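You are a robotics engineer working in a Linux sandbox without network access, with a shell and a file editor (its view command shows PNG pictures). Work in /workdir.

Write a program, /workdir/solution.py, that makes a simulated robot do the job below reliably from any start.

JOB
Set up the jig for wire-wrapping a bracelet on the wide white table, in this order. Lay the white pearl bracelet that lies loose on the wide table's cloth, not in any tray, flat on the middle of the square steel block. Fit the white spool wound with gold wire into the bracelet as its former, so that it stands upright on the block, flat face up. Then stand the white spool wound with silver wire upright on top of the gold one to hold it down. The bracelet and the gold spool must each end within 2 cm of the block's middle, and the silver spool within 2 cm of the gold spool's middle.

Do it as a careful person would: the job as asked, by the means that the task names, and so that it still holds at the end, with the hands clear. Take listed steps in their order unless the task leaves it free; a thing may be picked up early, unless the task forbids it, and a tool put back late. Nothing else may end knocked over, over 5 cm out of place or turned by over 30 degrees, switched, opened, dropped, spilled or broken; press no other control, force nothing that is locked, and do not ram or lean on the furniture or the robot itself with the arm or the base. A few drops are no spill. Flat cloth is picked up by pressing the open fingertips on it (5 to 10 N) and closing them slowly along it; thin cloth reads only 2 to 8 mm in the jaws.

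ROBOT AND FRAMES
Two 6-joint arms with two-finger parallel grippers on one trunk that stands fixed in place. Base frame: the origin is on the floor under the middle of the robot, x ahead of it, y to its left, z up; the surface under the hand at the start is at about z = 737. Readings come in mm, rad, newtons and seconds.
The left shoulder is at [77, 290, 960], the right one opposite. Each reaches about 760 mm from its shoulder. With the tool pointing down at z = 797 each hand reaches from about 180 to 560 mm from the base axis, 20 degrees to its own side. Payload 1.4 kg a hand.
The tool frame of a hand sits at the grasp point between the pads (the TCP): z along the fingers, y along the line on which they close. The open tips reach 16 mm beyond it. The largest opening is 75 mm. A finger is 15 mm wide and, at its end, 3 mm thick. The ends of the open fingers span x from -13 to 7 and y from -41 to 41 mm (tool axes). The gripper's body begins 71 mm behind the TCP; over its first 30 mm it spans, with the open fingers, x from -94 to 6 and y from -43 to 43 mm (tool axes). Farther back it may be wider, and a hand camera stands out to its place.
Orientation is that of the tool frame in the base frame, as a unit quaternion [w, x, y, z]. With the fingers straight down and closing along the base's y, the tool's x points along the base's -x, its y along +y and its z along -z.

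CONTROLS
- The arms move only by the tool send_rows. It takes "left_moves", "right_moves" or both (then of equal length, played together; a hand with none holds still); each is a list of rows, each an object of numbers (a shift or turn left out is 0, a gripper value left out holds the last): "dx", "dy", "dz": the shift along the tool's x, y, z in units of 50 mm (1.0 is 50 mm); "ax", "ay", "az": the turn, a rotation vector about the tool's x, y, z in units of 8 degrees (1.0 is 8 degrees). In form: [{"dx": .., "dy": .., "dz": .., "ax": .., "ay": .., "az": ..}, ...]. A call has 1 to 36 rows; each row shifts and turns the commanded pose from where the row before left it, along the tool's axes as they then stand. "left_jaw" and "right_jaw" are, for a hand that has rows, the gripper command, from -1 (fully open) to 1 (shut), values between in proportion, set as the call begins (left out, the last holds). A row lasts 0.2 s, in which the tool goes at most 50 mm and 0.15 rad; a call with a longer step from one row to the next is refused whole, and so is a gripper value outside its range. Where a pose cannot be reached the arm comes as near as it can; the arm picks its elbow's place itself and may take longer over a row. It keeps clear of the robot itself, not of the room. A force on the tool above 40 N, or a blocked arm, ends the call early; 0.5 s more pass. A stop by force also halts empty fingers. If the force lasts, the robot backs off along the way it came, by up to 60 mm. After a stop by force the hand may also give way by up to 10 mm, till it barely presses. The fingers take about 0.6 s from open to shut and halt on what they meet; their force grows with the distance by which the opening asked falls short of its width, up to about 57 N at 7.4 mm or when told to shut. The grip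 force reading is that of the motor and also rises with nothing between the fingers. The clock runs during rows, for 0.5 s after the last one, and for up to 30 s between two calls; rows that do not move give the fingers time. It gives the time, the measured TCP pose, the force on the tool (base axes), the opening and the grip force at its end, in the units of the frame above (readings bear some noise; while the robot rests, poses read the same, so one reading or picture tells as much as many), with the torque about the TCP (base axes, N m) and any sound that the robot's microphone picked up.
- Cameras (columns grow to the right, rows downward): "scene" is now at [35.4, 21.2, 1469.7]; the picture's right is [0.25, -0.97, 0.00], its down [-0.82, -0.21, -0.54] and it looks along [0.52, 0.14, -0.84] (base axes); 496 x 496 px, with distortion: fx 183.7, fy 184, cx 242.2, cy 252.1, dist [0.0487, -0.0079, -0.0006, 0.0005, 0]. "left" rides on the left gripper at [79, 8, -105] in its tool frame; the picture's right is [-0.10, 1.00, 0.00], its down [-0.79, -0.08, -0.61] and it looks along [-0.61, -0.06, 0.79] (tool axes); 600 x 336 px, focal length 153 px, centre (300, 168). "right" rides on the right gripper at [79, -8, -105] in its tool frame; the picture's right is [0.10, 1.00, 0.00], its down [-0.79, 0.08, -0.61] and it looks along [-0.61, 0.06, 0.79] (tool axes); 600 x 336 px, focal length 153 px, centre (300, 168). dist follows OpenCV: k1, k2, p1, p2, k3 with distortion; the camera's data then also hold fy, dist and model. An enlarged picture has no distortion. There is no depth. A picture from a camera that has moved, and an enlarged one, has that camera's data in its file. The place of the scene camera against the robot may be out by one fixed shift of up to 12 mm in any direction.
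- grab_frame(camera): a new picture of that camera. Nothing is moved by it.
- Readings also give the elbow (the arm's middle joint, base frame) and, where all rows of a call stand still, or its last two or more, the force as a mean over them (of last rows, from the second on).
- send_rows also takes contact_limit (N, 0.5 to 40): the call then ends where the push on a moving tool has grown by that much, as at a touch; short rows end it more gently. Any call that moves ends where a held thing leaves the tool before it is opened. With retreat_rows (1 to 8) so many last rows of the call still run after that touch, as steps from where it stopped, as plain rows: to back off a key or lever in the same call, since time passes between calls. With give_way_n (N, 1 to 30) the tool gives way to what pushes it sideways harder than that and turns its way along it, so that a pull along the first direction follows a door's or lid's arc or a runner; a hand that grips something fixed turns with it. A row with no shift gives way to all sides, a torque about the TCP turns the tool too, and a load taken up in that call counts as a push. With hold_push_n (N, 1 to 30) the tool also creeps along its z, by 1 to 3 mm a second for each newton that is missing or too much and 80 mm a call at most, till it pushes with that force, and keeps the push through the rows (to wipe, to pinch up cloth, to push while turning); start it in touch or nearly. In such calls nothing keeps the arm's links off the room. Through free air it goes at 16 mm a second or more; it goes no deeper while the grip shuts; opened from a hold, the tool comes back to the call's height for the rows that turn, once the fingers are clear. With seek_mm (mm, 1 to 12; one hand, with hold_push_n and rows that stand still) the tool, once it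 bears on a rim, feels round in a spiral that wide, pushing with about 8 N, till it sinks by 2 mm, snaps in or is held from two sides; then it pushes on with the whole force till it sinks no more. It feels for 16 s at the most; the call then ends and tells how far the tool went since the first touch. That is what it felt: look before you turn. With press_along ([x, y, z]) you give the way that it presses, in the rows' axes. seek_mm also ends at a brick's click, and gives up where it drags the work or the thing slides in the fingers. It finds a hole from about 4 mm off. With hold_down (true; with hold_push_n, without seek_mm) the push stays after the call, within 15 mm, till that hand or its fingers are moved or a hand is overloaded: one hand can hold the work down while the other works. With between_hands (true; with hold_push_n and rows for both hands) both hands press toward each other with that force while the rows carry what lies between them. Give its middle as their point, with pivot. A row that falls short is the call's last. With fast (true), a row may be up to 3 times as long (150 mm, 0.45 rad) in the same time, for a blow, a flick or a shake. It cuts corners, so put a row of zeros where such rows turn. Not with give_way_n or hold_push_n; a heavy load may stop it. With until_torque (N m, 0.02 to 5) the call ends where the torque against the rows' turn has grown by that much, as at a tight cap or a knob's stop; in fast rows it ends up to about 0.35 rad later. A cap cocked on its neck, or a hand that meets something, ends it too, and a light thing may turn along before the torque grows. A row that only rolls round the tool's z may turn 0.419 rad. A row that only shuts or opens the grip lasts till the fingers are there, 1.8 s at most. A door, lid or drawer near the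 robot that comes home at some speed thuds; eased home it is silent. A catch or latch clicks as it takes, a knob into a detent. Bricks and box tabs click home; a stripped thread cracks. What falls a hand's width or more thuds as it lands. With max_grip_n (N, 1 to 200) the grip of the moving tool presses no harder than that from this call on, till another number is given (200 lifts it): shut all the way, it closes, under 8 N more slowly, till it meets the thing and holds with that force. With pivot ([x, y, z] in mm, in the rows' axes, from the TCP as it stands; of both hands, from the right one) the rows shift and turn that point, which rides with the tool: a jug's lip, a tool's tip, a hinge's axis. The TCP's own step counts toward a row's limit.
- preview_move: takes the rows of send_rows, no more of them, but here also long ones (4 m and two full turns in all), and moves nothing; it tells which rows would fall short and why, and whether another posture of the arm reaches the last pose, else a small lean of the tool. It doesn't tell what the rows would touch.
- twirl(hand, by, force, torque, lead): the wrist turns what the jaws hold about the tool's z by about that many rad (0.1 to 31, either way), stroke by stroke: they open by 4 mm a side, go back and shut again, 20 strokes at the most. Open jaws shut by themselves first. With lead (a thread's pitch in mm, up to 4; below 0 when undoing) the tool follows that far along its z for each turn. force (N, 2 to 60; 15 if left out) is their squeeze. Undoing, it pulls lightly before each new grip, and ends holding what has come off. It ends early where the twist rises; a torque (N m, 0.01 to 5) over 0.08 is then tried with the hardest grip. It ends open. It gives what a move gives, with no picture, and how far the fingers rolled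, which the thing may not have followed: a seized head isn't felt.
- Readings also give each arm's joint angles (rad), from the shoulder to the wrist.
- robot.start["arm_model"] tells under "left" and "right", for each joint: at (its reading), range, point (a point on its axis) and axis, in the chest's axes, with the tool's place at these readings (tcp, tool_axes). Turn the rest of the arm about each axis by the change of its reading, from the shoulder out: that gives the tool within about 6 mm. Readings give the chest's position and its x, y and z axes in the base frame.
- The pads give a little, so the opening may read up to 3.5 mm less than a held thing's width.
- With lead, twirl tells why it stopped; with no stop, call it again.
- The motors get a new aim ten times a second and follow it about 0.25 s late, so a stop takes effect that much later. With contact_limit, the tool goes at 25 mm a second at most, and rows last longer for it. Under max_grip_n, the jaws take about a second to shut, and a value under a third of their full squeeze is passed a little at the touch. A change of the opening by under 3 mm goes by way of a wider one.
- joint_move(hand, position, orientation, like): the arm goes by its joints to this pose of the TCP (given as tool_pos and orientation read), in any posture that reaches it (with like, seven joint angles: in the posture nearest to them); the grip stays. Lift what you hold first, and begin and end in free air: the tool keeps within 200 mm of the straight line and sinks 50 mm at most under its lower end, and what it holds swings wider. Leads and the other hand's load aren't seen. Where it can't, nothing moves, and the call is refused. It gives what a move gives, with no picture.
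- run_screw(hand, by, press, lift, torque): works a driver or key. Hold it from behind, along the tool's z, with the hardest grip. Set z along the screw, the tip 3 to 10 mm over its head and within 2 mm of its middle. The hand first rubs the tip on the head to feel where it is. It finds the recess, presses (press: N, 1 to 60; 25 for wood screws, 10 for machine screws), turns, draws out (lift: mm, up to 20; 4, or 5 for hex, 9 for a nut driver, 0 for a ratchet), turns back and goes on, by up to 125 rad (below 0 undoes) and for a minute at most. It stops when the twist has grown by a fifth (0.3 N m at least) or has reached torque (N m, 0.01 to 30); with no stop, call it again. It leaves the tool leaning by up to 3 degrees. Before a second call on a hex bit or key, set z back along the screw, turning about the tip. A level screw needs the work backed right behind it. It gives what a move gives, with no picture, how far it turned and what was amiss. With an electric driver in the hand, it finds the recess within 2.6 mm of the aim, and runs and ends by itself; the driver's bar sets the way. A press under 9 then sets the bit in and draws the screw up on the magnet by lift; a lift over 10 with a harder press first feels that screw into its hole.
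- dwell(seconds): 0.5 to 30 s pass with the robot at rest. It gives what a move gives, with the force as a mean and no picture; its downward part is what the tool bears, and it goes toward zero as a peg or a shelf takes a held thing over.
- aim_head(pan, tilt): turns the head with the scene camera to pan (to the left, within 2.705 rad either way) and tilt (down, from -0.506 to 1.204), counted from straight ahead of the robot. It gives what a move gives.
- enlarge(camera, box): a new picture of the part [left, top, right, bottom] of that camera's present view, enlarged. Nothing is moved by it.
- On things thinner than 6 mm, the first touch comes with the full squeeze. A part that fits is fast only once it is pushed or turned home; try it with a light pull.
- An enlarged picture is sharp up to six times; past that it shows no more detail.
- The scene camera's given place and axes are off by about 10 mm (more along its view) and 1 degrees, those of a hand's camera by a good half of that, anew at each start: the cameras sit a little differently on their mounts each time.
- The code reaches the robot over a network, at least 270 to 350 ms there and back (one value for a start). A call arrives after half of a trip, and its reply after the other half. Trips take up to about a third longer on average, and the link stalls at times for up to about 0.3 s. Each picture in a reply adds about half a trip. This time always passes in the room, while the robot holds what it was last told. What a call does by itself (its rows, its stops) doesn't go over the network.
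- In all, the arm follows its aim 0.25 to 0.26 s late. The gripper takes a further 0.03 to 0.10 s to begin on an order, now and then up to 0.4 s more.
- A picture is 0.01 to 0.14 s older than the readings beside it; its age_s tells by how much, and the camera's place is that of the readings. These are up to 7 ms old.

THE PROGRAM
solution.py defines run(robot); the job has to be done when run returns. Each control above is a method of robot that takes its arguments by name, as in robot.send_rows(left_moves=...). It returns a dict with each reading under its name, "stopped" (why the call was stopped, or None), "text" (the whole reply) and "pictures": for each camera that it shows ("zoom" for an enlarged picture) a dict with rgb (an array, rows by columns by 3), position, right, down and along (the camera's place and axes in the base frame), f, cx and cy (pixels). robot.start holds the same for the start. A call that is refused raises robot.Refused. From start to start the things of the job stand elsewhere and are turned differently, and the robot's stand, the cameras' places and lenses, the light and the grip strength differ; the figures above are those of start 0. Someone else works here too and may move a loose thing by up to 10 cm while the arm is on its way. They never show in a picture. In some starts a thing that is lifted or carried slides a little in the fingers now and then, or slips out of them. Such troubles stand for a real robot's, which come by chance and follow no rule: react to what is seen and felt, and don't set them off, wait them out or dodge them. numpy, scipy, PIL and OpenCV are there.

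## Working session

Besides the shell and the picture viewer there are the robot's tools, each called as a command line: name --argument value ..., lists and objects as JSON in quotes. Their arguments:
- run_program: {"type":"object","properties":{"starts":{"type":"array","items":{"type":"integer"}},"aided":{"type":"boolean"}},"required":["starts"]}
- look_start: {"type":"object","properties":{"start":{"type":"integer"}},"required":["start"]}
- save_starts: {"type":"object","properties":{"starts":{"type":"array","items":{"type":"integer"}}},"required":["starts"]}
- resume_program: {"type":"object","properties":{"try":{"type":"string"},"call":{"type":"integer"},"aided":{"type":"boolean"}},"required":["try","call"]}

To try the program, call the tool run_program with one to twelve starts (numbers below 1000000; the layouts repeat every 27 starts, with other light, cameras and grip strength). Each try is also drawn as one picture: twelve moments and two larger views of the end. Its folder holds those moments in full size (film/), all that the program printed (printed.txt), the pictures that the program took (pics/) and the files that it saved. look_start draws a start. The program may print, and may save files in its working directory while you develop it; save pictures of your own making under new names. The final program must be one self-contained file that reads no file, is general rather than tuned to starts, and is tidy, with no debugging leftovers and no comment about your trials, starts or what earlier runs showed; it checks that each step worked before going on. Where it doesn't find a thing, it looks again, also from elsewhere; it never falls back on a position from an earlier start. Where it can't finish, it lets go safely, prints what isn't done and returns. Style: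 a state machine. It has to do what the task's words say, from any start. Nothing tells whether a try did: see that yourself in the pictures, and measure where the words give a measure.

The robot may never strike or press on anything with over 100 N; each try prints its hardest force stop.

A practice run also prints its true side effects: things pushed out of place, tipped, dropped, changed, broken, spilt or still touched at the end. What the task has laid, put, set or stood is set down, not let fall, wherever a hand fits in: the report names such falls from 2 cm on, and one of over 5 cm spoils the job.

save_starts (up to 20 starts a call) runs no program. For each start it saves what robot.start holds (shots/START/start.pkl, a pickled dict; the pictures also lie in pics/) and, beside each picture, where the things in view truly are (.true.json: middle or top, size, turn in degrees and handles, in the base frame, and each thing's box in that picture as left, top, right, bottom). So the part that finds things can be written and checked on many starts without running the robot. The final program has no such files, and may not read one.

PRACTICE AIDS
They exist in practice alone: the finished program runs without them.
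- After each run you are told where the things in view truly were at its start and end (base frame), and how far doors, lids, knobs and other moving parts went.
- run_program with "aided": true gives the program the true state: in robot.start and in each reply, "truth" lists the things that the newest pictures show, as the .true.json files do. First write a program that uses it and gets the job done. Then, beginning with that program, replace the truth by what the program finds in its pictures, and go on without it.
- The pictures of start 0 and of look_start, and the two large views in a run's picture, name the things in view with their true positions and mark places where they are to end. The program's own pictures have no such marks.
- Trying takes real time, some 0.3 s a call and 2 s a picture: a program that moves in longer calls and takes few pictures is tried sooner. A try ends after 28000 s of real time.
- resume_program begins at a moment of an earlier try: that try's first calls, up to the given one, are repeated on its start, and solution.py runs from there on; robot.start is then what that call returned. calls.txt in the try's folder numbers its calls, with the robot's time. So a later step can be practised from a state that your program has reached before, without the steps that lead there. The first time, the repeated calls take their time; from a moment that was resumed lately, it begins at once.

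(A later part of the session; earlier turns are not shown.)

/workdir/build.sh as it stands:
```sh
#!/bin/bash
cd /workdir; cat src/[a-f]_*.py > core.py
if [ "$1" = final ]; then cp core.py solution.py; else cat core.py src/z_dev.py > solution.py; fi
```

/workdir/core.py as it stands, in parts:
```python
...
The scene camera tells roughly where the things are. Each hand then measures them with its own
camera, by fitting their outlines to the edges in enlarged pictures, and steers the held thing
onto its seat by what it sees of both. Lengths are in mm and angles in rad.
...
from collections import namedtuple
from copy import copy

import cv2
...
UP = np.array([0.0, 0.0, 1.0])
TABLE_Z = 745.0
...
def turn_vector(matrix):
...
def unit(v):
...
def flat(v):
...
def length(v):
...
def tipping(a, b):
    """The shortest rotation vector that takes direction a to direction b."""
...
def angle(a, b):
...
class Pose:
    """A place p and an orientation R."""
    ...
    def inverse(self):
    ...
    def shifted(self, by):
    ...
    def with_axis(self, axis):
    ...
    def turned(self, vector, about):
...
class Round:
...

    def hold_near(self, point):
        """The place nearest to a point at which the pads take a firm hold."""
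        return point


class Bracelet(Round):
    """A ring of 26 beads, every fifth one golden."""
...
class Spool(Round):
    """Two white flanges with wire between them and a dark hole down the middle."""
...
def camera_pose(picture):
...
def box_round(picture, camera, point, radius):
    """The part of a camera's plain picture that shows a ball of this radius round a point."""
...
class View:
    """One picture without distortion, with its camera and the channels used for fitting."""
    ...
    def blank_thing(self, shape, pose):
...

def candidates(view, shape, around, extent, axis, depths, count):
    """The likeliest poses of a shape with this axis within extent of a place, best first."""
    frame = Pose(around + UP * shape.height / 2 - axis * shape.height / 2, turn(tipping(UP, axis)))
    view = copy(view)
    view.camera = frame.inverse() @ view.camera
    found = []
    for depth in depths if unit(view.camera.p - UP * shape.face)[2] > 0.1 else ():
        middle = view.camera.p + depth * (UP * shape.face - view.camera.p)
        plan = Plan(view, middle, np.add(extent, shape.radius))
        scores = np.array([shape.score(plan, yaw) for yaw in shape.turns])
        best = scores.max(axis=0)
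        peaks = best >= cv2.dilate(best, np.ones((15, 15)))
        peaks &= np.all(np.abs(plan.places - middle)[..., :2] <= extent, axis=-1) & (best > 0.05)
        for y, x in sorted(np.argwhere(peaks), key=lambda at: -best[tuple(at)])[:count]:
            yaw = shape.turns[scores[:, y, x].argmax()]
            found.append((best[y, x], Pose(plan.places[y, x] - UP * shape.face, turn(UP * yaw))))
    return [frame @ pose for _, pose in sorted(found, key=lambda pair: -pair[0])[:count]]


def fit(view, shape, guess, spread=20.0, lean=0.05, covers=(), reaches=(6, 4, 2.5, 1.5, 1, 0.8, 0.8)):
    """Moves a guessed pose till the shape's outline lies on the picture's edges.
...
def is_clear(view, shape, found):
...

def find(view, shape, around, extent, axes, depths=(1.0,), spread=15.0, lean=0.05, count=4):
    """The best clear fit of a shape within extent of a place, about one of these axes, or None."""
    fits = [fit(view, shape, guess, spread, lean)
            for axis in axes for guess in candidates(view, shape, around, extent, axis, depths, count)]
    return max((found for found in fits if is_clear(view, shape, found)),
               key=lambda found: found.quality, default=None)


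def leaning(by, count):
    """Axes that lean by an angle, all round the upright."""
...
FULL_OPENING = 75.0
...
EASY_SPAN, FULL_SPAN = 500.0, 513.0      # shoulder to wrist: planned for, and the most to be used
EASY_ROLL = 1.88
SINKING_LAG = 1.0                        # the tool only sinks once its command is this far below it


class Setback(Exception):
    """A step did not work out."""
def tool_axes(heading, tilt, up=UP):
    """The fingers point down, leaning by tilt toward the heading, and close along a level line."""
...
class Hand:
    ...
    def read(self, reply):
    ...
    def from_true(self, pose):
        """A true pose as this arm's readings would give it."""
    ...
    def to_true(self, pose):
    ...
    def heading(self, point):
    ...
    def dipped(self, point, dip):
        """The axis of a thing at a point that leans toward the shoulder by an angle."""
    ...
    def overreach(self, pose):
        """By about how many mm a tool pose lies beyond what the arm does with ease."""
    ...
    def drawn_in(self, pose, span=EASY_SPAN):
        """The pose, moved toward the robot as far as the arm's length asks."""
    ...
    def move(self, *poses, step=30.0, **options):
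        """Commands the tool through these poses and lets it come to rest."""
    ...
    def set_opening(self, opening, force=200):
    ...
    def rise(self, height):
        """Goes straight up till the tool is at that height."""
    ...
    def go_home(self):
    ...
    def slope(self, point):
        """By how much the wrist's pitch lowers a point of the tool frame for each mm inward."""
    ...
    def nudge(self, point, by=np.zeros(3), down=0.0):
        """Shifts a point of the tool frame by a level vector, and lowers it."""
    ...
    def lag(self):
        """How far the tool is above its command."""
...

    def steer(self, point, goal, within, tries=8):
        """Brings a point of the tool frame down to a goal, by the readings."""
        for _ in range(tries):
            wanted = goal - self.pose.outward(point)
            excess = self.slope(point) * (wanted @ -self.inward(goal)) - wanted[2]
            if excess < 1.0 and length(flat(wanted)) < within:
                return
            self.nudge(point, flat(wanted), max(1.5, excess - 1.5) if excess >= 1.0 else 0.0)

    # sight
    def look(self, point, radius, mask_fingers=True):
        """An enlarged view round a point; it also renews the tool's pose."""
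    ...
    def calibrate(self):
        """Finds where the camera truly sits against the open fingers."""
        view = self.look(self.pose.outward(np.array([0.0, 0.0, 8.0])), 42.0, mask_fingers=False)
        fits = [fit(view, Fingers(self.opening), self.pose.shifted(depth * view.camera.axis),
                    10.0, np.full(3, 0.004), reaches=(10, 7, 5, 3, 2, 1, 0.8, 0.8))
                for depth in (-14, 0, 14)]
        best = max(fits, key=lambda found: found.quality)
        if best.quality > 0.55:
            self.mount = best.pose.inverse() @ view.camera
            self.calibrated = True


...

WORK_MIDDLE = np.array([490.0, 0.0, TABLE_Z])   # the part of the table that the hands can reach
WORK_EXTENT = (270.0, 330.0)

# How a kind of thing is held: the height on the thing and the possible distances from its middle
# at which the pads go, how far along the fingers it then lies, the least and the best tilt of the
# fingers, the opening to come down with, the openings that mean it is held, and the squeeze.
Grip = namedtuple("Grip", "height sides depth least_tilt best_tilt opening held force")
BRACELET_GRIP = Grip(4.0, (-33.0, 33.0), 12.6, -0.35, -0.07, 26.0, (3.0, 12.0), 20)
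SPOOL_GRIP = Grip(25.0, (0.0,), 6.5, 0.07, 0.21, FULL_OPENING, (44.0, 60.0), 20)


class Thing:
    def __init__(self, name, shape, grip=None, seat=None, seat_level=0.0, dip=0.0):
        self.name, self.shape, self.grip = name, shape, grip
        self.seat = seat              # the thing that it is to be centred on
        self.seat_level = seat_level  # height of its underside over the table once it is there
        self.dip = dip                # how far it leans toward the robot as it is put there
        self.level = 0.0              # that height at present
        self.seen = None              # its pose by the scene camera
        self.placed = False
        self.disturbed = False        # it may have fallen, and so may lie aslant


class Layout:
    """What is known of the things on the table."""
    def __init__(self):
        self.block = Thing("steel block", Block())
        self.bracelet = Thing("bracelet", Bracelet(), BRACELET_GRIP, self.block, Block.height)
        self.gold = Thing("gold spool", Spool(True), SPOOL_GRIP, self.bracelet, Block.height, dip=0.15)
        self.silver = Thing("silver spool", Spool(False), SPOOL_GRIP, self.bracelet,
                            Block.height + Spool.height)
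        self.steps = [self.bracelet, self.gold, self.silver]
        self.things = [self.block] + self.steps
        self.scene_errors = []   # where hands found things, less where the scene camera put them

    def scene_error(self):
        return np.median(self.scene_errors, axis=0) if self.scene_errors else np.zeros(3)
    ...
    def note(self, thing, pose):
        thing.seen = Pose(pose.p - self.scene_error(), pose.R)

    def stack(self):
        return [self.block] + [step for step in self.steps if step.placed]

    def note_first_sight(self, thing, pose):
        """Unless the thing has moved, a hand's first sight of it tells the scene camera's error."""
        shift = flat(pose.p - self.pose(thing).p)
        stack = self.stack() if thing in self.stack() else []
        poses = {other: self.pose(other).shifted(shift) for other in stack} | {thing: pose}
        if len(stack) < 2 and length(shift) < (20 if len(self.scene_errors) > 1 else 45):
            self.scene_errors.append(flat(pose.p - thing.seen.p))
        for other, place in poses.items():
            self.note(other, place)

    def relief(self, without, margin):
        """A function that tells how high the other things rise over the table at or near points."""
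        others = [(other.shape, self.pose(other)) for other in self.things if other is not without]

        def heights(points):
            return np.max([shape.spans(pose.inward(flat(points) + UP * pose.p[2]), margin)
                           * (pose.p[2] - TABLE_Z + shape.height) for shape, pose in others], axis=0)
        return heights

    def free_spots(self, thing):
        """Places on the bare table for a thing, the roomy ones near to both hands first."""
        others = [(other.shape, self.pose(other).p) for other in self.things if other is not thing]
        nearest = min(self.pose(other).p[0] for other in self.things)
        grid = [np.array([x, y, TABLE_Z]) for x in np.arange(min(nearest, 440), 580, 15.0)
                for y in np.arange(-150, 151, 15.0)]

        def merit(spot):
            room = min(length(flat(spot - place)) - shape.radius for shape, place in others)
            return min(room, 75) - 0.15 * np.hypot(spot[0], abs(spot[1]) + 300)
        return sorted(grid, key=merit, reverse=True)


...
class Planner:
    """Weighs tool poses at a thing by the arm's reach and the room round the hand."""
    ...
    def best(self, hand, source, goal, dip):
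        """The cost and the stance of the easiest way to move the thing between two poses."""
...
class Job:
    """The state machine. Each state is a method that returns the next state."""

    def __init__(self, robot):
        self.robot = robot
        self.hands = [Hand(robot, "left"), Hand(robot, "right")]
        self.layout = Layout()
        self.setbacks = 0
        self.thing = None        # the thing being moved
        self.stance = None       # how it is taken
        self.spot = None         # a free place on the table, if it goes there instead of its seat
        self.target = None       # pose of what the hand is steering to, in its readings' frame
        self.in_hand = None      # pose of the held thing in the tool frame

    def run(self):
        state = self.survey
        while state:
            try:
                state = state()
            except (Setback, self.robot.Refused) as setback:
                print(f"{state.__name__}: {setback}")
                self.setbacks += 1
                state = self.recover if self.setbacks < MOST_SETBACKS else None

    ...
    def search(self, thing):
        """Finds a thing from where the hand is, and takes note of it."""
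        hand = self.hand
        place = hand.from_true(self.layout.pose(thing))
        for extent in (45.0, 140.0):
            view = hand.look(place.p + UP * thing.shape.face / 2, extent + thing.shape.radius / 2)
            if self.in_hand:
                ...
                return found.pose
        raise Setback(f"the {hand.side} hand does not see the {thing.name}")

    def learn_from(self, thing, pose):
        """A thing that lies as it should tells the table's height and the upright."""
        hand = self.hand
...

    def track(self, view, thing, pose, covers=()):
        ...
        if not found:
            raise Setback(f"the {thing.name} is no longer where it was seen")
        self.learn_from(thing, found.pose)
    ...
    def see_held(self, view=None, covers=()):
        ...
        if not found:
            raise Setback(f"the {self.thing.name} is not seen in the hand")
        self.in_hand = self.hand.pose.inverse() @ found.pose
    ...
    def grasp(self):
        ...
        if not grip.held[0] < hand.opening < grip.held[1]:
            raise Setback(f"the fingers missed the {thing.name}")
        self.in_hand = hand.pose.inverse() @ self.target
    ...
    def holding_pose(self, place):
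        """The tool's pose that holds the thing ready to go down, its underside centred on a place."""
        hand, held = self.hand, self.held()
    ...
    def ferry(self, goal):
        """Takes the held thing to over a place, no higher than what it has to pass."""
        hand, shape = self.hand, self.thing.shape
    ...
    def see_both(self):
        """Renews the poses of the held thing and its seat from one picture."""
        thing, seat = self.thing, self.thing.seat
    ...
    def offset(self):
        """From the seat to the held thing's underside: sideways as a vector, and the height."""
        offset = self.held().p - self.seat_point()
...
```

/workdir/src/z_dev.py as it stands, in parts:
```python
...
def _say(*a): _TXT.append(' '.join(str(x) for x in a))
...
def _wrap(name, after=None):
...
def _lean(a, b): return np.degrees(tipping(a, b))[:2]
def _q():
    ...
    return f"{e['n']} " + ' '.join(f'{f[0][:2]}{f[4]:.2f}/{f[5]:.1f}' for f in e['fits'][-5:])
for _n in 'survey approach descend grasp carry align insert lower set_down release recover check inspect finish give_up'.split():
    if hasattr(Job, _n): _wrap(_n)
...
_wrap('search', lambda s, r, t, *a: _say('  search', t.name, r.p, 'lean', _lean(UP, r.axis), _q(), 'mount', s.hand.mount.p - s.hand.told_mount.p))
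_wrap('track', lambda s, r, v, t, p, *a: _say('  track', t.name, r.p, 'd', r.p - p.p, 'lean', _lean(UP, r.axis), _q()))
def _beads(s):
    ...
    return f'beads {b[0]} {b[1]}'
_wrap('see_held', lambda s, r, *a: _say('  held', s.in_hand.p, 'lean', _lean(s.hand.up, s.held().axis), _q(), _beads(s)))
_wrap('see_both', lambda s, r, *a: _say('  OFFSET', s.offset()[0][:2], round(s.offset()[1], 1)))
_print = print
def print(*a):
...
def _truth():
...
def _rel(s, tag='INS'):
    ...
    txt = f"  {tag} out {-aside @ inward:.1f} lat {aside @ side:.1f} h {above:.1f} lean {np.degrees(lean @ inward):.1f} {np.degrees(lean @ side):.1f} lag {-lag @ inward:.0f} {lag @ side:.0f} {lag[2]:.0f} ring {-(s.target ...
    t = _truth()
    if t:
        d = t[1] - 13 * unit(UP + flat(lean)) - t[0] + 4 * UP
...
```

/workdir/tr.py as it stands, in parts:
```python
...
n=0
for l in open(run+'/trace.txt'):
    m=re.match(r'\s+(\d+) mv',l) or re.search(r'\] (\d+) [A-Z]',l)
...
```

View /workdir/runs/014_start3/film.png

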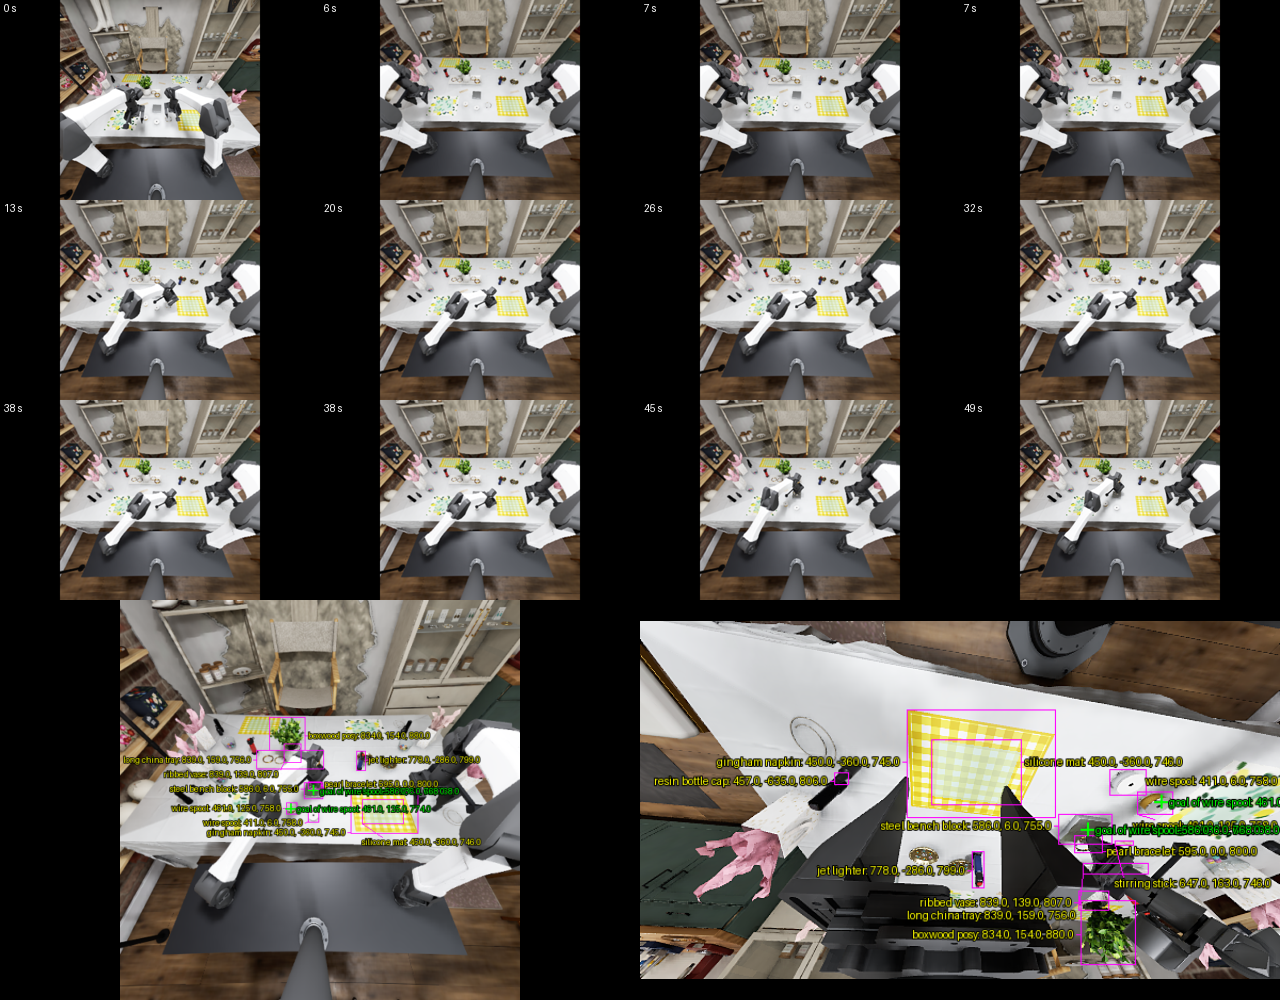

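```bash
cd /workdir; mkdir -p bak; cp -r src bak/src_014; python3 - <<'E'
def sub(f,*pairs):
    s=open(f).read()
    for a,b in pairs:
        assert s.count(a)==1,(f,a,s.count(a)); s=s.replace(a,b)
    open(f,'w').write(s)
sub('src/a_head.py',("from copy import copy\n","from contextlib import suppress\nfrom copy import copy\n"))
sub('src/b_shapes.py',
('''
    def hold_near(self, point):
        """The place nearest to a point at which the pads take a firm hold."""
        return point
''',''),
('''    def hold_near(self, point):
        return self.beads[np.argmin(np.linalg.norm(self.beads - point, axis=1))]

''',''))
sub('src/c_vision.py',
('''def find(view, shape, around, extent, axes, depths=(1.0,), spread=15.0, lean=0.05, count=4):
    """The best clear fit of a shape within extent of a place, about one of these axes, or None."""
    fits = [fit(view, shape, guess, spread, lean)
            for axis in axes for guess in candidates(view, shape, around, extent, axis, depths, count)]
    return max((found for found in fits if is_clear(view, shape, found)),
               key=lambda found: found.quality, default=None)
''','''def best_of(fits):
    return max(filter(None, fits), key=lambda found: found.quality, default=None)


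def find(view, shape, around, extent, axes, depths=(1.0,), spread=15.0, lean=0.05, covers=()):
    """The best clear fit of a shape within extent of a place, about one of these axes, or None."""
    fits = [fit(view, shape, guess, spread, lean, covers)
            for axis in axes for guess in candidates(view, shape, around, extent, axis, depths)]
    return best_of(found for found in fits if is_clear(view, shape, found))


def refit(view, shape, guess, spread, lean, covers=()):
    """The clear fit of a shape that is about where it is guessed to be, or None."""
    found = fit(view, shape, guess, spread, lean, covers)
    return found if is_clear(view, shape, found) else None
'''),
("def candidates(view, shape, around, extent, axis, depths, count):","def candidates(view, shape, around, extent, axis, depths, count=4):"))
sub('src/d_hand.py',
('''    def steer(self, point, goal, within, tries=8):
        """Brings a point of the tool frame down to a goal, by the readings."""
        for _ in range(tries):
            wanted = goal - self.pose.outward(point)
            excess = self.slope(point) * (wanted @ -self.inward(goal)) - wanted[2]
            if excess < 1.0 and length(flat(wanted)) < within:
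                return
            self.nudge(point, flat(wanted), max(1.5, excess - 1.5) if excess >= 1.0 else 0.0)
''','''    def relax(self):
        """Takes the strain out of the joints, so that the tool does not spring when it comes free."""
        self.move(self.pose)

    def steer(self, point, goal, within):
        """Brings a point of the tool frame down to a goal or a few mm below, by the readings."""
        outward = -self.inward(goal)
        drift = (self.shoulder - goal)[2] / length(flat(self.shoulder - goal))
        for _ in range(9):
            wanted = goal - self.pose.outward(point)
            excess = self.slope(point) * (wanted @ outward) - wanted[2]
            down = max(1.2, excess - 1.5) if excess > 0 and self.lag() < PRESSING_LAG else 0.0
            if not down and length(flat(wanted)) < within:
                return
            self.nudge(point, flat(wanted) + drift * max(0.0, down - 1.2) * outward, down)
'''),
("SINKING_LAG = 1.0                        # the tool only sinks once its command is this far below it\n",
"""# How far the command lies below the tool when the tool begins to sink, may bear on something,
# and surely presses on it.
SINKING_LAG, BEARING_LAG, PRESSING_LAG = 1.0, 7.0, 12.0
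"""),
('''        best = max(fits, key=lambda found: found.quality)
''','''        best = best_of(fits)
'''))
sub('src/e_plan.py',
('''        self.disturbed = False        # it may have fallen, and so may lie aslant
''','''        self.disturbed = False        # it may lie aslant, or on something
        self.lost = True              # it was not where it was last looked for
'''),
('''        thing.seen = Pose(pose.p - self.scene_error(), pose.R)
''','''        thing.seen, thing.lost = Pose(pose.p - self.scene_error(), pose.R), False
'''),
('''        return [self.block] + [step for step in self.steps if step.placed]
''','''        return [self.block] + [step for step in self.steps if step.placed]

    def pending(self):
        return [step for step in self.steps if not step.placed]

    def undo(self, thing):
        """Counts a thing of the stack, and all that rests on it, as still to be placed."""
        stack = self.stack()
        for step in stack[max(1, stack.index(thing)):]:
            step.placed, step.disturbed = False, True

    def to_survey(self):
        """The things that are lost, or lie loose on the table and so may have been moved."""
        loose = self.pending() + ([] if self.bracelet.placed else [self.block])
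        return [thing for thing in self.things if thing.lost or (thing in loose and not thing.disturbed)]

    def in_the_way(self):
        """The highest thing that lies on the block or on the thing whose turn it is, or None."""
        def apart(one, other):
            return length(flat(self.pose(one).p - self.pose(other).p))
        first, *later = self.pending()
        return max((thing for thing in later
                    if thing.disturbed and (apart(thing, self.block) < 72 or apart(thing, first) < 57)),
                   key=lambda thing: thing.level, default=None)
'''),
('''        if len(stack) < 2 and length(shift) < (20 if len(self.scene_errors) > 1 else 45):
''','''        by_scene = len(stack) < 2 and not thing.disturbed
        if by_scene and length(shift) < (20 if len(self.scene_errors) > 1 else 45):
'''),
('''    def free_spots(self, thing):
        """Places on the bare table for a thing, the roomy ones near to both hands first."""''',
'''    def free_spot(self, thing):
        """A roomy place on the bare table for a thing, near to both hands."""'''),
("        return sorted(grid, key=merit, reverse=True)","        return max(grid, key=merit)"))
E
cat > src/f_job.py <<'E'
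# ---------------------------------------------------------------- the job

HAND_DEPTHS = (0.88, 0.94, 1.0, 1.06, 1.12)   # a thing's possible distance, as a share of the guess
NEAR_DEPTHS = (0.95, 1.0, 1.05)
ASLANT = leaning(0.42, 8)                     # axes of a thing that leans on the block's edge
CARRY_CLEARANCE = 14.0
# The gold spool's low edge comes in this far beyond the bracelet's near side and meets it at most
# this high. It draws the bracelet along, which is therefore laid a little beyond the middle.
HOOK_RUN, HOOK_HEIGHT, HOOK_ALLOWANCE = 5.0, 6.3, np.array([4.0, 0.0, 0.0])
MOST_ROUNDS, MOST_SETBACKS, MOST_HOOK_TRIES = 40, 16, 6


class Job:
    """The state machine. Each state is a method that returns the next state.

    survey, choose, approach, descend, grasp, lift, carry, align, lower (or insert), release and
    inspect follow each other once for each thing. A state that fails leads to recover.
    """

    def __init__(self, robot):
        self.robot = robot
        self.failures = (Setback, robot.Refused)
        self.hands = [Hand(robot, "left"), Hand(robot, "right")]
        self.layout = Layout()
        self.rounds = self.setbacks = self.hook_tries = 0
        self.thing = None        # the thing being moved
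        self.stance = None       # how it is taken
        self.spot = None         # a place where it is set down, if it does not go to its seat
        self.target = None       # pose of what the hand is steering to, in its readings' frame
        self.in_hand = None      # pose of the held thing in the tool frame

    def run(self):
        state = self.survey
        while state:
            try:
                state = state()
            except self.failures as setback:
                print(f"{state.__name__}: {setback}")
                self.setbacks += 1
                state = self.recover if self.setbacks < MOST_SETBACKS + 3 else self.let_go

    @property
    def hand(self):
        return self.stance.hand

    # ---- finding the things on the table

    def survey(self):
        layout = self.layout
        if not layout.pending() or self.setbacks >= MOST_SETBACKS:
            return self.finish
        for hand in self.hands:
            hand.go_home()
        self.robot.aim_head(pan=0.0, tilt=1.0)
        picture = self.robot.grab_frame(camera="scene")["pictures"]["scene"]
        views = []
        for tile in TILES:
            box = box_round(picture, camera_pose(picture), tile, 215.0)
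            views.append(View(self.robot.enlarge(camera="scene", box=box)["pictures"]["zoom"]))
        for thing in layout.to_survey():
            fits = [find(view, thing.shape, tile, TILE_EXTENT, [UP], spread=(15, 15, 1), lean=0.01)
                    for view, tile in zip(views, TILES)]
            if thing.disturbed:
                last = flat(thing.seen.p) + UP * TABLE_Z
                view = views[np.argmin(np.linalg.norm(TILES - last, axis=1))]
                fits.append(find(view, thing.shape, last, 80.0, ASLANT, spread=(15, 15, 1), lean=0.2))
            found = best_of(fits)
            if found:
                layout.note_from_scene(thing, found.pose)
            else:
                self.scan(thing)
        return self.choose

    def scan(self, thing):
        """Looks for a thing with the hands' cameras, from above each part of the table."""
        for tile in TILES:
            hand = min(self.hands, key=lambda hand: length(hand.shoulder - tile))
            hand.move(hand.drawn_in(Pose(tile + [-50, 0, 180], tool_axes(0.0, 0.25))), step=40.0)
            found = find(hand.look(tile, 200.0), thing.shape, tile, TILE_EXTENT, [hand.up], HAND_DEPTHS)
            hand.go_home()
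            if found:
                self.layout.note(thing, hand.to_true(found.pose))
                return
        raise Setback(f"the {thing.name} is not to be found")

    # ---- choosing what to move, where to and how

    def goal(self):
        if self.spot is not None:
            return Pose(self.spot)
        return Pose(flat(self.layout.pose(self.thing.seat).p) + UP * (TABLE_Z + self.thing.seat_level))

    def dip(self):
        return self.thing.dip if self.spot is None else 0.0

    def easiest(self, hands, source, goal, dip):
        planner = Planner(self.layout, self.thing)
        return min((planner.best(hand, source, goal, dip) for hand in hands), key=lambda way: way[0])

    def choose(self):
        """Takes the next step's thing to its seat, by way of a free spot if no hand reaches both."""
        layout = self.layout
        self.rounds += 1
        if self.rounds > MOST_ROUNDS or self.setbacks >= MOST_SETBACKS:
            return self.finish
        hindrance = layout.in_the_way()
        self.thing, self.spot = hindrance or layout.pending()[0], None
        source, spot = layout.pose(self.thing), Pose(layout.free_spot(self.thing))
        cost, self.stance = self.easiest(self.hands, source, self.goal(), self.dip())
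        if hindrance or cost > 0.5:
            first, stance = self.easiest(self.hands, source, spot, 0.0)
            second = self.easiest(self.hands, spot, self.goal(), self.dip())[0]
            if hindrance or max(first, second) < cost - 0.1:
                self.spot, self.stance = spot.p, stance
        return self.approach

    # ---- measuring things with a hand's camera

    def search(self, thing):
        """Finds a thing from where the hand is, and takes note of it."""
        hand, layout = self.hand, self.layout
        place = hand.from_true(layout.pose(thing))
        spools = [other for other in layout.stack()[2:] if thing is layout.bracelet]
        covers = [(other.shape, hand.from_true(layout.pose(other))) for other in spools]
        for extent in (45.0, 140.0):
            view = hand.look(place.p + UP * thing.shape.face / 2, extent + thing.shape.radius / 2)
            if self.in_hand:
                view.blank_thing(self.thing.shape, self.held())
            if thing.disturbed:
                found = find(view, thing.shape, place.p, extent, [hand.up, place.axis] + ASLANT,
                             (0.76, 0.82) + HAND_DEPTHS + (1.18,), lean=0.2)
            else:
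                found = find(view, thing.shape, place.p, extent, [hand.up], HAND_DEPTHS, covers=covers)
            if found:
                self.learn_from(thing, found.pose)
                layout.note_first_sight(thing, hand.to_true(found.pose))
                return found.pose
        thing.lost = True
        raise Setback(f"the {hand.side} hand does not see the {thing.name}")

    def learn_from(self, thing, pose):
        """A thing that lies as it should tells the table's height and the upright."""
        hand = self.hand
        if thing.disturbed:
            thing.level = max(0.0, pose.p[2] - hand.table)
        else:
            hand.table, hand.up = pose.p[2] - thing.level, unit(hand.up + 2 * pose.axis)

    def track(self, view, thing, covers=()):
        """Renews the pose of the target, which should be about where it was."""
        pose = self.target
        found = (refit(view, thing.shape, pose, 6.0, 0.03, covers)
                 or find(view, thing.shape, pose.p, 25.0, [pose.axis], NEAR_DEPTHS, covers=covers))
        if not found:
            raise Setback(f"the {thing.name} is no longer where it was seen")
        self.learn_from(thing, found.pose)
        self.target = found.pose

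    def see_target(self):
        middle = self.target.p + self.target.axis * self.thing.shape.height / 2
        self.track(self.hand.look(middle, 48.0), self.thing)

    def held(self):
        return self.hand.pose @ self.in_hand

    def see_held(self, view=None, covers=()):
        shape, pose = self.thing.shape, self.held()
        view = view or self.hand.look(pose.p + pose.axis * shape.height / 2, 50.0)
        found = (refit(view, shape, pose, 4.0, 0.08, covers)
                 or find(view, shape, pose.p, 20.0, [pose.axis] + ASLANT, NEAR_DEPTHS, lean=0.2))
        if not found:
            raise Setback(f"the {self.thing.name} is not seen in the hand")
        self.in_hand = self.hand.pose.inverse() @ found.pose

    def see_both(self):
        """Renews the poses of the held thing and its seat from one picture."""
        thing, seat = self.thing, self.thing.seat
        middle = (self.held().p + self.target.p) / 2 + UP * thing.shape.height / 3
        view = self.hand.look(middle, seat.shape.radius + length(self.held().p - self.target.p) / 2 + 3)
        self.see_held(view, [(seat.shape, self.target)] if seat is self.layout.bracelet else [])
        inside = [(spool.shape, self.target) for spool in self.layout.stack()[2:]]
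        self.track(view, seat, [(thing.shape, self.held())] + inside)
        self.layout.note_stack(seat, self.hand.to_true(self.target))

    # ---- taking a thing

    def hover(self, pose):
        """Brings the open hand to a pose over the table, with the other one out of its way."""
        hand = self.hand
        for other in self.hands:
            if other is not hand:
                other.go_home()
        hand.rise(hand.table + 100)
        hand.move(hand.drawn_in(pose), step=40.0, **{hand.side + "_jaw": -1.0})
        if not hand.calibrated:
            hand.calibrate()

    def approach(self):
        hand, thing, layout = self.hand, self.thing, self.layout
        expected = layout.pose(thing)
        self.hover(self.stance.pose(hand.from_true(expected)).shifted(UP * 90))
        self.target = self.search(thing)
        if length(layout.pose(thing).p - expected.p) > 45:
            return self.choose
        self.stance = self.easiest([hand], layout.pose(thing), self.goal(), self.dip())[1]
        return self.descend

    def descend(self):
        hand, thing, stance = self.hand, self.thing, self.stance
        pose = stance.pose(self.target)
        hand.move(hand.drawn_in(pose.shifted(UP * 80)), hand.drawn_in(pose.shifted(UP * 35), FULL_SPAN - 5),
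                  **{hand.side + "_jaw": 1 - 2 * thing.grip.opening / FULL_OPENING})
        self.see_target()
        hand.move(hand.drawn_in(hand.command.turned(turn_vector(stance.pose(self.target).R @ hand.pose.R.T),
                                                    hand.pose.p), FULL_SPAN - 2))
        for height in thing.grip.stages:
            hand.steer(stance.pad, stance.pose(self.target).outward(stance.pad) + height * hand.up, 1.5)
            self.see_target()
        return self.grasp

    def grasp(self):
        hand, thing, grip = self.hand, self.thing, self.thing.grip
        self.layout.note(thing, hand.to_true(self.target))
        self.in_hand = hand.pose.inverse() @ self.target
        hand.set_opening(0.0, grip.force)
        if not self.is_holding():
            raise Setback(f"the fingers missed the {thing.name}")
        self.see_held()
        self.hook_tries = 0
        return self.lift

    def is_holding(self):
        least, most = self.thing.grip.held
        return least < self.hand.opening < most

    # ---- carrying it

    def holding_pose(self, place):
        """The tool's pose that holds the thing ready to go down, its underside centred on a place."""
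        hand, held = self.hand, self.held()
        pose = hand.pose.turned(tipping(held.axis, hand.up), held.p)
        facing = np.arctan2(-pose.R[0, 1], pose.R[1, 1])
        pose = pose.turned(hand.up * (hand.heading(place) + self.stance.swing - facing), held.p)
        return pose.turned(tipping(hand.up, hand.dipped(place, self.dip())), held.p).shifted(place - held.p)

    def droop(self):
        """How far the held thing's lowest edge is below the middle of its underside."""
        return self.thing.shape.radius * np.sin(angle(self.held().axis, self.hand.up))

    def hoist(self, height):
        """Raises the held thing till its lowest edge is about that far over the table."""
        hand = self.hand
        for _ in range(3):
            lacking = hand.table + height - self.held().p[2] + self.droop()
            if lacking > 4:
                hand.move(hand.drawn_in(hand.command.shifted(UP * lacking), FULL_SPAN - 3), step=10.0)

    def ferry(self, goal):
        """Takes the held thing to over a place, no higher than what it has to pass."""
        hand, start = self.hand, self.held().p
        path = start + np.linspace(0, 1, 30)[:, None] * flat(goal - start)
        relief = self.layout.relief(self.thing, self.thing.shape.radius + 25)(path)
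        heights = CARRY_CLEARANCE + np.maximum.accumulate(np.maximum(relief, Spool.height))
        for height in np.unique(heights):
            self.hoist(height)
            end = flat(path[heights == height][-1]) + UP * (hand.table + height + 4)
            hand.move(hand.drawn_in(self.holding_pose(end), FULL_SPAN - 5), step=20.0)

    def lift(self):
        self.hoist(max(self.thing.level, Spool.height) + CARRY_CLEARANCE)
        self.see_held()
        return self.carry if self.spot is None else self.put_aside

    def carry(self):
        hand, seat = self.hand, self.thing.seat
        for _ in range(3):
            self.ferry(self.goal().p)
            self.see_held()
            self.target = self.search(seat)
            if hand.overreach(self.holding_pose(self.seat_point() + UP * 10)) > 25:
                raise Setback(f"the {seat.name} is out of reach with this grip")
            if length(flat(self.target.p - self.held().p)) < 25:
                break
        return self.align

    # ---- putting it down

    def seat_point(self):
        """Where the middle of the held thing's underside is to go."""
        thing, target = self.thing, self.target
        if self.spot is not None:
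            return target.p
        allowance = HOOK_ALLOWANCE if thing is self.layout.bracelet else 0.0
        return target.p + target.axis * (thing.seat_level - thing.seat.level) + allowance

    def offset(self):
        """From the seat to the held thing's underside: sideways as a vector, and the height."""
        offset = self.held().p - self.seat_point()
        height = offset @ self.target.axis
        return offset - height * self.target.axis, height

    def align(self):
        """Brings the held thing to just over its seat, at the lean with which it goes down."""
        hand, thing = self.hand, self.thing
        self.see_both()
        run = HOOK_RUN if thing.dip else 0.0
        beyond = -run * hand.inward(self.target.p)
        lean = tipping(self.held().axis, hand.dipped(self.target.p, thing.dip))
        aside, above = self.offset()
        pose = hand.command.turned(lean, self.held().p).shifted(beyond - aside + UP * min(0, 22 - above))
        hand.move(hand.drawn_in(pose, FULL_SPAN - 2), step=10.0)
        for extra in (7.0, 0.0, 0.0) if thing.dip else (7.0, 1.0):
            self.see_both()
            height = HOOK_HEIGHT + self.droop() + run * hand.slope(self.in_hand.p) + extra
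            hand.steer(self.in_hand.p, self.seat_point() + beyond + height * hand.up, 1.0 if run else 2.0)
        return self.insert if thing.dip else self.lower

    def touch_down(self, draw=np.zeros(3)):
        """Sinks till the held thing bears on what is under it."""
        hand = self.hand
        for _ in range(14):
            hand.nudge(self.in_hand.p, draw, 2.5)
            gap = self.offset()[1] - self.droop()
            if hand.lag() > (BEARING_LAG if gap < 1.0 else PRESSING_LAG):
                break
        hand.relax()

    def lower(self):
        self.see_both()
        self.touch_down()
        return self.release

    def insert(self):
        """The spool's low edge hooks into the bracelet and draws it along, which centres the two.

        This only works while the spool does not weigh on the beads, or they are dragged as they lie.
        """
        hand = self.hand
        self.see_both()
        start, inward = self.target.p, hand.inward(self.target.p)
        aside, above = self.offset()
        if above + hand.slope(self.in_hand.p) * (aside @ inward) < Bracelet.height - 0.9:
            return self.unhook
        for pull in (3.0 * inward - aside, 2.0 * inward, 2.0 * inward, 2.0 * inward):
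            hand.nudge(self.in_hand.p, pull)
            self.see_both()
            if self.offset()[0] @ inward > 2.0:
                return self.unhook
            if (self.target.p - start) @ inward > 1.0:
                break
        self.touch_down(0.5 * inward)
        self.see_both()
        above = self.offset()[1]
        caught = above - self.droop() > 1.2 and above + self.droop() > Bracelet.height - 0.4
        return self.unhook if caught and self.hook_tries < 2 else self.release

    def unhook(self):
        self.hook_tries += 1
        if self.hook_tries >= MOST_HOOK_TRIES:
            raise Setback("the gold spool does not go into the bracelet")
        self.hand.relax()
        self.hoist(self.thing.seat_level + 18)
        return self.align

    def put_aside(self):
        hand = self.hand
        self.ferry(self.spot)
        self.target = hand.from_true(Pose(self.spot))
        hand.steer(self.in_hand.p, self.target.p + (12 + self.droop()) * hand.up, 3.0)
        self.touch_down()
        return self.release

    def release(self):
        hand, thing = self.hand, self.thing
        self.layout.note(thing, hand.to_true(self.held().with_axis(hand.up)))
        hand.set_opening(thing.grip.opening)
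        self.in_hand = None
        thing.placed = self.spot is None
        thing.level = thing.seat_level if thing.placed else self.spot[2] - TABLE_Z
        thing.disturbed = not thing.placed and thing.level > 3
        hand.rise(hand.pose.p[2] + 55)
        return self.inspect if thing.placed else self.revisit

    # ---- checking the stack

    def measure_stack(self):
        """The poses of the block, the bracelet and the top spool; None for one that is not seen."""
        hand, layout = self.hand, self.layout
        stack = layout.stack()
        guesses = {thing: hand.from_true(layout.pose(thing)) for thing in stack}
        view = hand.look(guesses[layout.bracelet].p + UP * 8, 80.0)
        poses = {}
        for thing in stack[2:][-1:] + [layout.bracelet, layout.block]:
            shape, guess = thing.shape, guesses[thing]
            covers = [(other.shape, guesses[other]) for other in stack[1:] if other is not thing]
            found = best_of([refit(view, shape, guess, 6.0, 0.15, covers),
                             find(view, shape, guess.p, 25.0, [hand.up], NEAR_DEPTHS, 10.0, 0.15, covers)])
            poses[thing] = found and found.pose
            guesses[thing] = poses[thing] or guess
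        return poses

    def inspect(self):
        """Measures the stack, again from farther back if it seems amiss, and undoes what is amiss."""
        hand, layout = self.hand, self.layout
        poses = self.measure_stack()
        if layout.fault(poses):
            hand.move(hand.drawn_in(hand.command.shifted(25 * hand.inward(hand.pose.p) + 20 * UP)))
            poses = self.measure_stack()
        fault = layout.fault(poses)
        for thing, pose in poses.items():
            if pose:
                layout.note(thing, hand.to_true(pose))
        if not fault:
            return self.survey
        print(f"inspect: the {fault.name} is not as it should be")
        self.setbacks += 1
        layout.undo(fault)
        for thing, pose in poses.items():
            thing.lost = not pose and not thing.placed
        return self.survey

    def revisit(self):
        """Brings the empty hand over the stack, which may have been disturbed."""
        layout, hand = self.layout, self.hand
        if not layout.bracelet.placed or not (layout.doubtful or layout.bracelet.lost):
            return self.survey
        layout.doubtful = False
        top = hand.from_true(layout.pose(layout.stack()[-1]))
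        self.hover(Pose(top.p + UP * 80, tool_axes(hand.heading(top.p), 0.45)))
        return self.inspect

    # ---- when a step has failed

    def recover(self):
        """Puts back what is still held, or looks where it has got to."""
        if not self.stance:
            return self.survey
        hand, thing, layout = self.hand, self.thing, self.layout
        hand.relax()
        if not self.in_hand:
            return self.survey
        layout.doubtful = True
        if self.is_holding():
            self.spot = layout.pose(thing).p
            return self.put_aside
        layout.note(thing, hand.to_true(self.held().with_axis(hand.up)))
        thing.level = float(layout.relief(thing, 0.0)(layout.pose(thing).p[None])[0])
        self.in_hand, thing.disturbed = None, True
        hand.set_opening(thing.grip.opening)
        hand.rise(hand.table + 100)
        with suppress(Setback):
            self.search(thing)
        return self.revisit

    def let_go(self):
        """The last resort: sets down what is held just where it is."""
        if self.in_hand:
            with suppress(*self.failures):
                for _ in range(40):
                    if self.hand.lag() < PRESSING_LAG:
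                        self.hand.nudge(self.in_hand.p, down=4.0)
            with suppress(*self.failures):
                self.hand.set_opening(self.thing.grip.opening)
        return self.finish

    def finish(self):
        for hand in self.hands:
            with suppress(*self.failures):
                hand.go_home()
        names = [thing.name for thing in self.layout.pending()]
        print("Not done: placing the " + ", the ".join(names) + "." if names else "The jig is set up.")


def run(robot):
    Job(robot).run()


E
python3 - <<'E'
def sub(f,*pairs):
    s=open(f).read()
    for a,b in pairs:
        assert s.count(a)==1,(f,a,s.count(a)); s=s.replace(a,b)
    open(f,'w').write(s)
sub('src/e_plan.py',
('''WORK_MIDDLE = np.array([490.0, 0.0, TABLE_Z])   # the part of the table that the hands can reach
WORK_EXTENT = (270.0, 330.0)
''','''# The part of the table that the hands can reach, in four tiles: their middles and half sizes.
TILES = np.array([[x, y, TABLE_Z] for x in (355.0, 625.0) for y in (-160.0, 160.0)])
TILE_EXTENT = (145.0, 175.0)
'''),
('''# at which the pads go, how far along the fingers it then lies, the least and the best tilt of the
# fingers, the opening to come down with, the openings that mean it is held, and the squeeze.
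Grip = namedtuple("Grip", "height sides depth least_tilt best_tilt opening held force")
BRACELET_GRIP = Grip(4.0, (-33.0, 33.0), 12.6, -0.35, -0.07, 26.0, (3.0, 12.0), 20)
SPOOL_GRIP = Grip(25.0, (0.0,), 6.5, 0.07, 0.21, FULL_OPENING, (44.0, 60.0), 20)
''','''# at which the pads go, how far along the fingers it then lies, the least and the best tilt of the
# fingers, the opening to come down with and the heights of that descent's stages, the openings
# that mean it is held, and the squeeze.
Grip = namedtuple("Grip", "height sides depth least_tilt best_tilt opening stages held force")
BRACELET_GRIP = Grip(4.0, (-33.0, 33.0), 12.6, -0.35, -0.07, 26.0, (20.0, 11.0, -0.5), (3.0, 12.0), 20)
SPOOL_GRIP = Grip(25.0, (0.0,), 6.5, 0.07, 0.21, FULL_OPENING, (18.0, 1.5), (44.0, 60.0), 20)
'''),
('''        self.scene_errors = []   # where hands found things, less where the scene camera put them
''','''        self.scene_errors = []   # where hands found things, less where the scene camera put them
        self.doubtful = False    # the stack may have been knocked since it was last measured
'''),
('''    def stack(self):
''','''    def note_from_scene(self, thing, pose):
        thing.seen, thing.lost, thing.level = pose, False, 0.0
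        if thing.disturbed:
            thing.level = self.ground(thing)

    def ground(self, thing):
        """How high over the table a thing comes to rest where it is."""
        return float(self.relief(thing, 0.0)(self.pose(thing).p[None])[0])

    def stack(self):
'''),
('''    def note_first_sight(self, thing, pose):
        """Unless the thing has moved, a hand's first sight of it tells the scene camera's error."""
        shift = flat(pose.p - self.pose(thing).p)
        stack = self.stack() if thing in self.stack() else []
        poses = {other: self.pose(other).shifted(shift) for other in stack} | {thing: pose}
        by_scene = len(stack) < 2 and not thing.disturbed
        if by_scene and length(shift) < (20 if len(self.scene_errors) > 1 else 45):
            self.scene_errors.append(flat(pose.p - thing.seen.p))
        for other, place in poses.items():
            self.note(other, place)
''','''    def note_first_sight(self, thing, pose):
        """Takes note of a thing that a hand has found, and of the stack if the thing is part of it.

        Unless the thing has moved, this also tells the scene camera's error.
        """
        shift = flat(pose.p - self.pose(thing).p)
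        stack = self.stack() if thing in self.stack() else []
        poses = {other: self.pose(other).shifted(shift) for other in stack} | {thing: pose}
        if thing.by_scene and length(shift) < (20 if len(self.scene_errors) > 1 else 45):
            self.scene_errors.append(flat(pose.p - thing.seen.p))
        for other, place in poses.items():
            self.note(other, place)

    def fault(self, poses):
        """The lowest thing of the stack that, by these measured poses, is not as the job asks."""
        most_aside = {self.bracelet: 16.0 if len(poses) > 2 else 12.0, self.gold: 4.0, self.silver: 12.0}
        for thing in self.stack():
            if thing in poses and not poses[thing]:
                return thing
            if thing in poses and thing.seat:
                on_seat = poses[thing.seat].inverse() @ poses[thing]
                above = on_seat.p[2] - (thing.seat_level - thing.seat.level)
                if (length(flat(on_seat.p)) > most_aside[thing] or abs(above) > 5.0
                        or angle(on_seat.axis, UP) > 0.085):
                    return thing
        return None
'''),
('''        thing.seen, thing.lost = Pose(pose.p - self.scene_error(), pose.R), False
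''','''        thing.seen, thing.by_scene, thing.lost = Pose(pose.p - self.scene_error(), pose.R), False, False
'''),
('''        thing.seen, thing.lost, thing.level = pose, False, 0.0
''','''        thing.seen, thing.by_scene, thing.lost, thing.level = pose, not thing.disturbed, False, 0.0
'''),
('''        self.seen = None              # its pose by the scene camera
''','''        self.seen = None              # its pose, as the scene camera would give it
        self.by_scene = False         # that pose came from the scene camera itself
'''))
sub('src/f_job.py',
("        thing.level = float(layout.relief(thing, 0.0)(layout.pose(thing).p[None])[0])\n","        thing.level = layout.ground(thing)\n"),
("        self.layout.note_stack(seat, self.hand.to_true(self.target))\n","        self.layout.note(seat, self.hand.to_true(self.target))\n"))
sub('src/z_dev.py',
("'survey approach descend grasp carry align insert lower set_down release recover check inspect finish give_up'","'survey approach descend grasp lift carry align insert unhook lower put_aside release recover revisit inspect finish let_go'"),
("_wrap('track', lambda s, r, v, t, p, *a: _say('  track', t.name, r.p, 'd', r.p - p.p, 'lean', _lean(UP, r.axis), _q()))","_wrap('track', lambda s, r, v, t, *a: _say('  track', t.name, s.target.p, 'lean', _lean(UP, s.target.axis), _q()))"),
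("_wrap('see_both', lambda s, r, *a: _say('  OFFSET', s.offset()[0][:2], round(s.offset()[1], 1)))",
"""_wrap('see_both', lambda s, r, *a: _rel(s, 'G' if s.thing.dip else 'OFF'))
def _stack(s, poses):
    t = ' '.join(f"{th.name[:5]} " + (f"{(poses[th.seat].inverse() @ p).p - UP * (th.seat_level - th.seat.level)} {np.degrees(angle(p.axis, poses[th.seat].axis)):.1f}" if p and th.seat and poses[th.seat] else ('ok' if p else 'NONE')) for th, p in poses.items())
    e = [e for e in _LOG if e['call'] == 'enlarge'][-1]; b = {}
    for f in e['fits']: b[f[0][:2]] = max(b.get(f[0][:2], 0), f[4])
    _say('  REL', t, e['n'], ' '.join(f'{k}{v:.2f}' for k, v in b.items()))
_wrap('measure_stack', _stack)
_nfs = Layout.note_from_scene
def _n2(s, t, p):
    _nfs(s, t, p); e = [e for e in _LOG if e['call'] == 'enlarge'][-1]
    q = sorted([(f[4], length(flat(f[2] - p.p))) for f in e['fits'] if f[0] == type(t.shape).__name__ and f[1] == (getattr(t.shape, 'golden', None) is True)], reverse=True)
    _say('  scene', t.name, p.p[:2], f"q {max([a for a, d in q if d < 15] + [0]):.2f} other {max([a for a, d in q if d >= 15] + [0]):.2f}")
Layout.note_from_scene = _n2"""),
("    t = _truth()\n","    t = _truth() if tag == 'G' else None\n"),
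("_q(), _beads(s)))","_q()))"))
E
grep -n "_beads" src/z_dev.py; ./build.sh; python3 -c "import solution"; python3 -m pyflakes core.py 2>&1 | head
```

```text
48:def _beads(s):
python3.13: No module named pyflakes
```

```bash
cd /workdir; python3 - <<'E'
def sub(f,*pairs):
    s=open(f).read()
    for a,b in pairs:
        assert s.count(a)==1,(f,a,s.count(a)); s=s.replace(a,b)
    open(f,'w').write(s)
sub('src/e_plan.py',("for y in (-160.0, 160.0)])\nTILE_EXTENT = (145.0, 175.0)","for y in (-140.0, 140.0)])\nTILE_EXTENT = (145.0, 170.0)"))
sub('src/f_job.py',("tile, 215.0)","tile, 230.0)"),
("        thing.placed = self.spot is None\n","        thing.placed = self.spot is None\n        self.layout.doubtful |= thing.placed\n"),
("        fault = layout.fault(poses)\n        for thing","        fault, layout.doubtful = layout.fault(poses), False\n        for thing"),
("        layout.doubtful = False\n        top =","        top ="),
("        if not self.in_hand:\n            return self.survey\n","        if not self.in_hand:\n            return self.revisit\n"))
s=open('src/z_dev.py').read()
a=s.index('def _beads'); b=s.index("_wrap('see_held'")
open('src/z_dev.py','w').write(s[:a]+s[b:])
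E
cat > sm.py <<'E'
# usage: sm.py RUNGLOB [regex]  one compact summary per run
import sys,glob,re
for run in sorted(glob.glob('runs/'+sys.argv[1]),key=lambda r:int(r.split('start')[-1])):
    print('##',run[5:])
    for l in open(run+'/trace.txt'):
        if re.search(sys.argv[2] if len(sys.argv)>2 else 'REL|!!|unhook|^choose',l):
            l=re.sub(r'\s+',' ',l).replace('[ ','[').replace(' ]',']').replace('array','').strip()
            l=l.replace('bracelet','ring').replace(' spool','').replace('steel ok','').replace('brace','ring')
            if l.startswith('choose'): l=l.split(' [(')[0].replace(' spot None','')
            print(' ',l[:170])
E
./build.sh; python3 -c "import solution"
```

```text
(no output)
```

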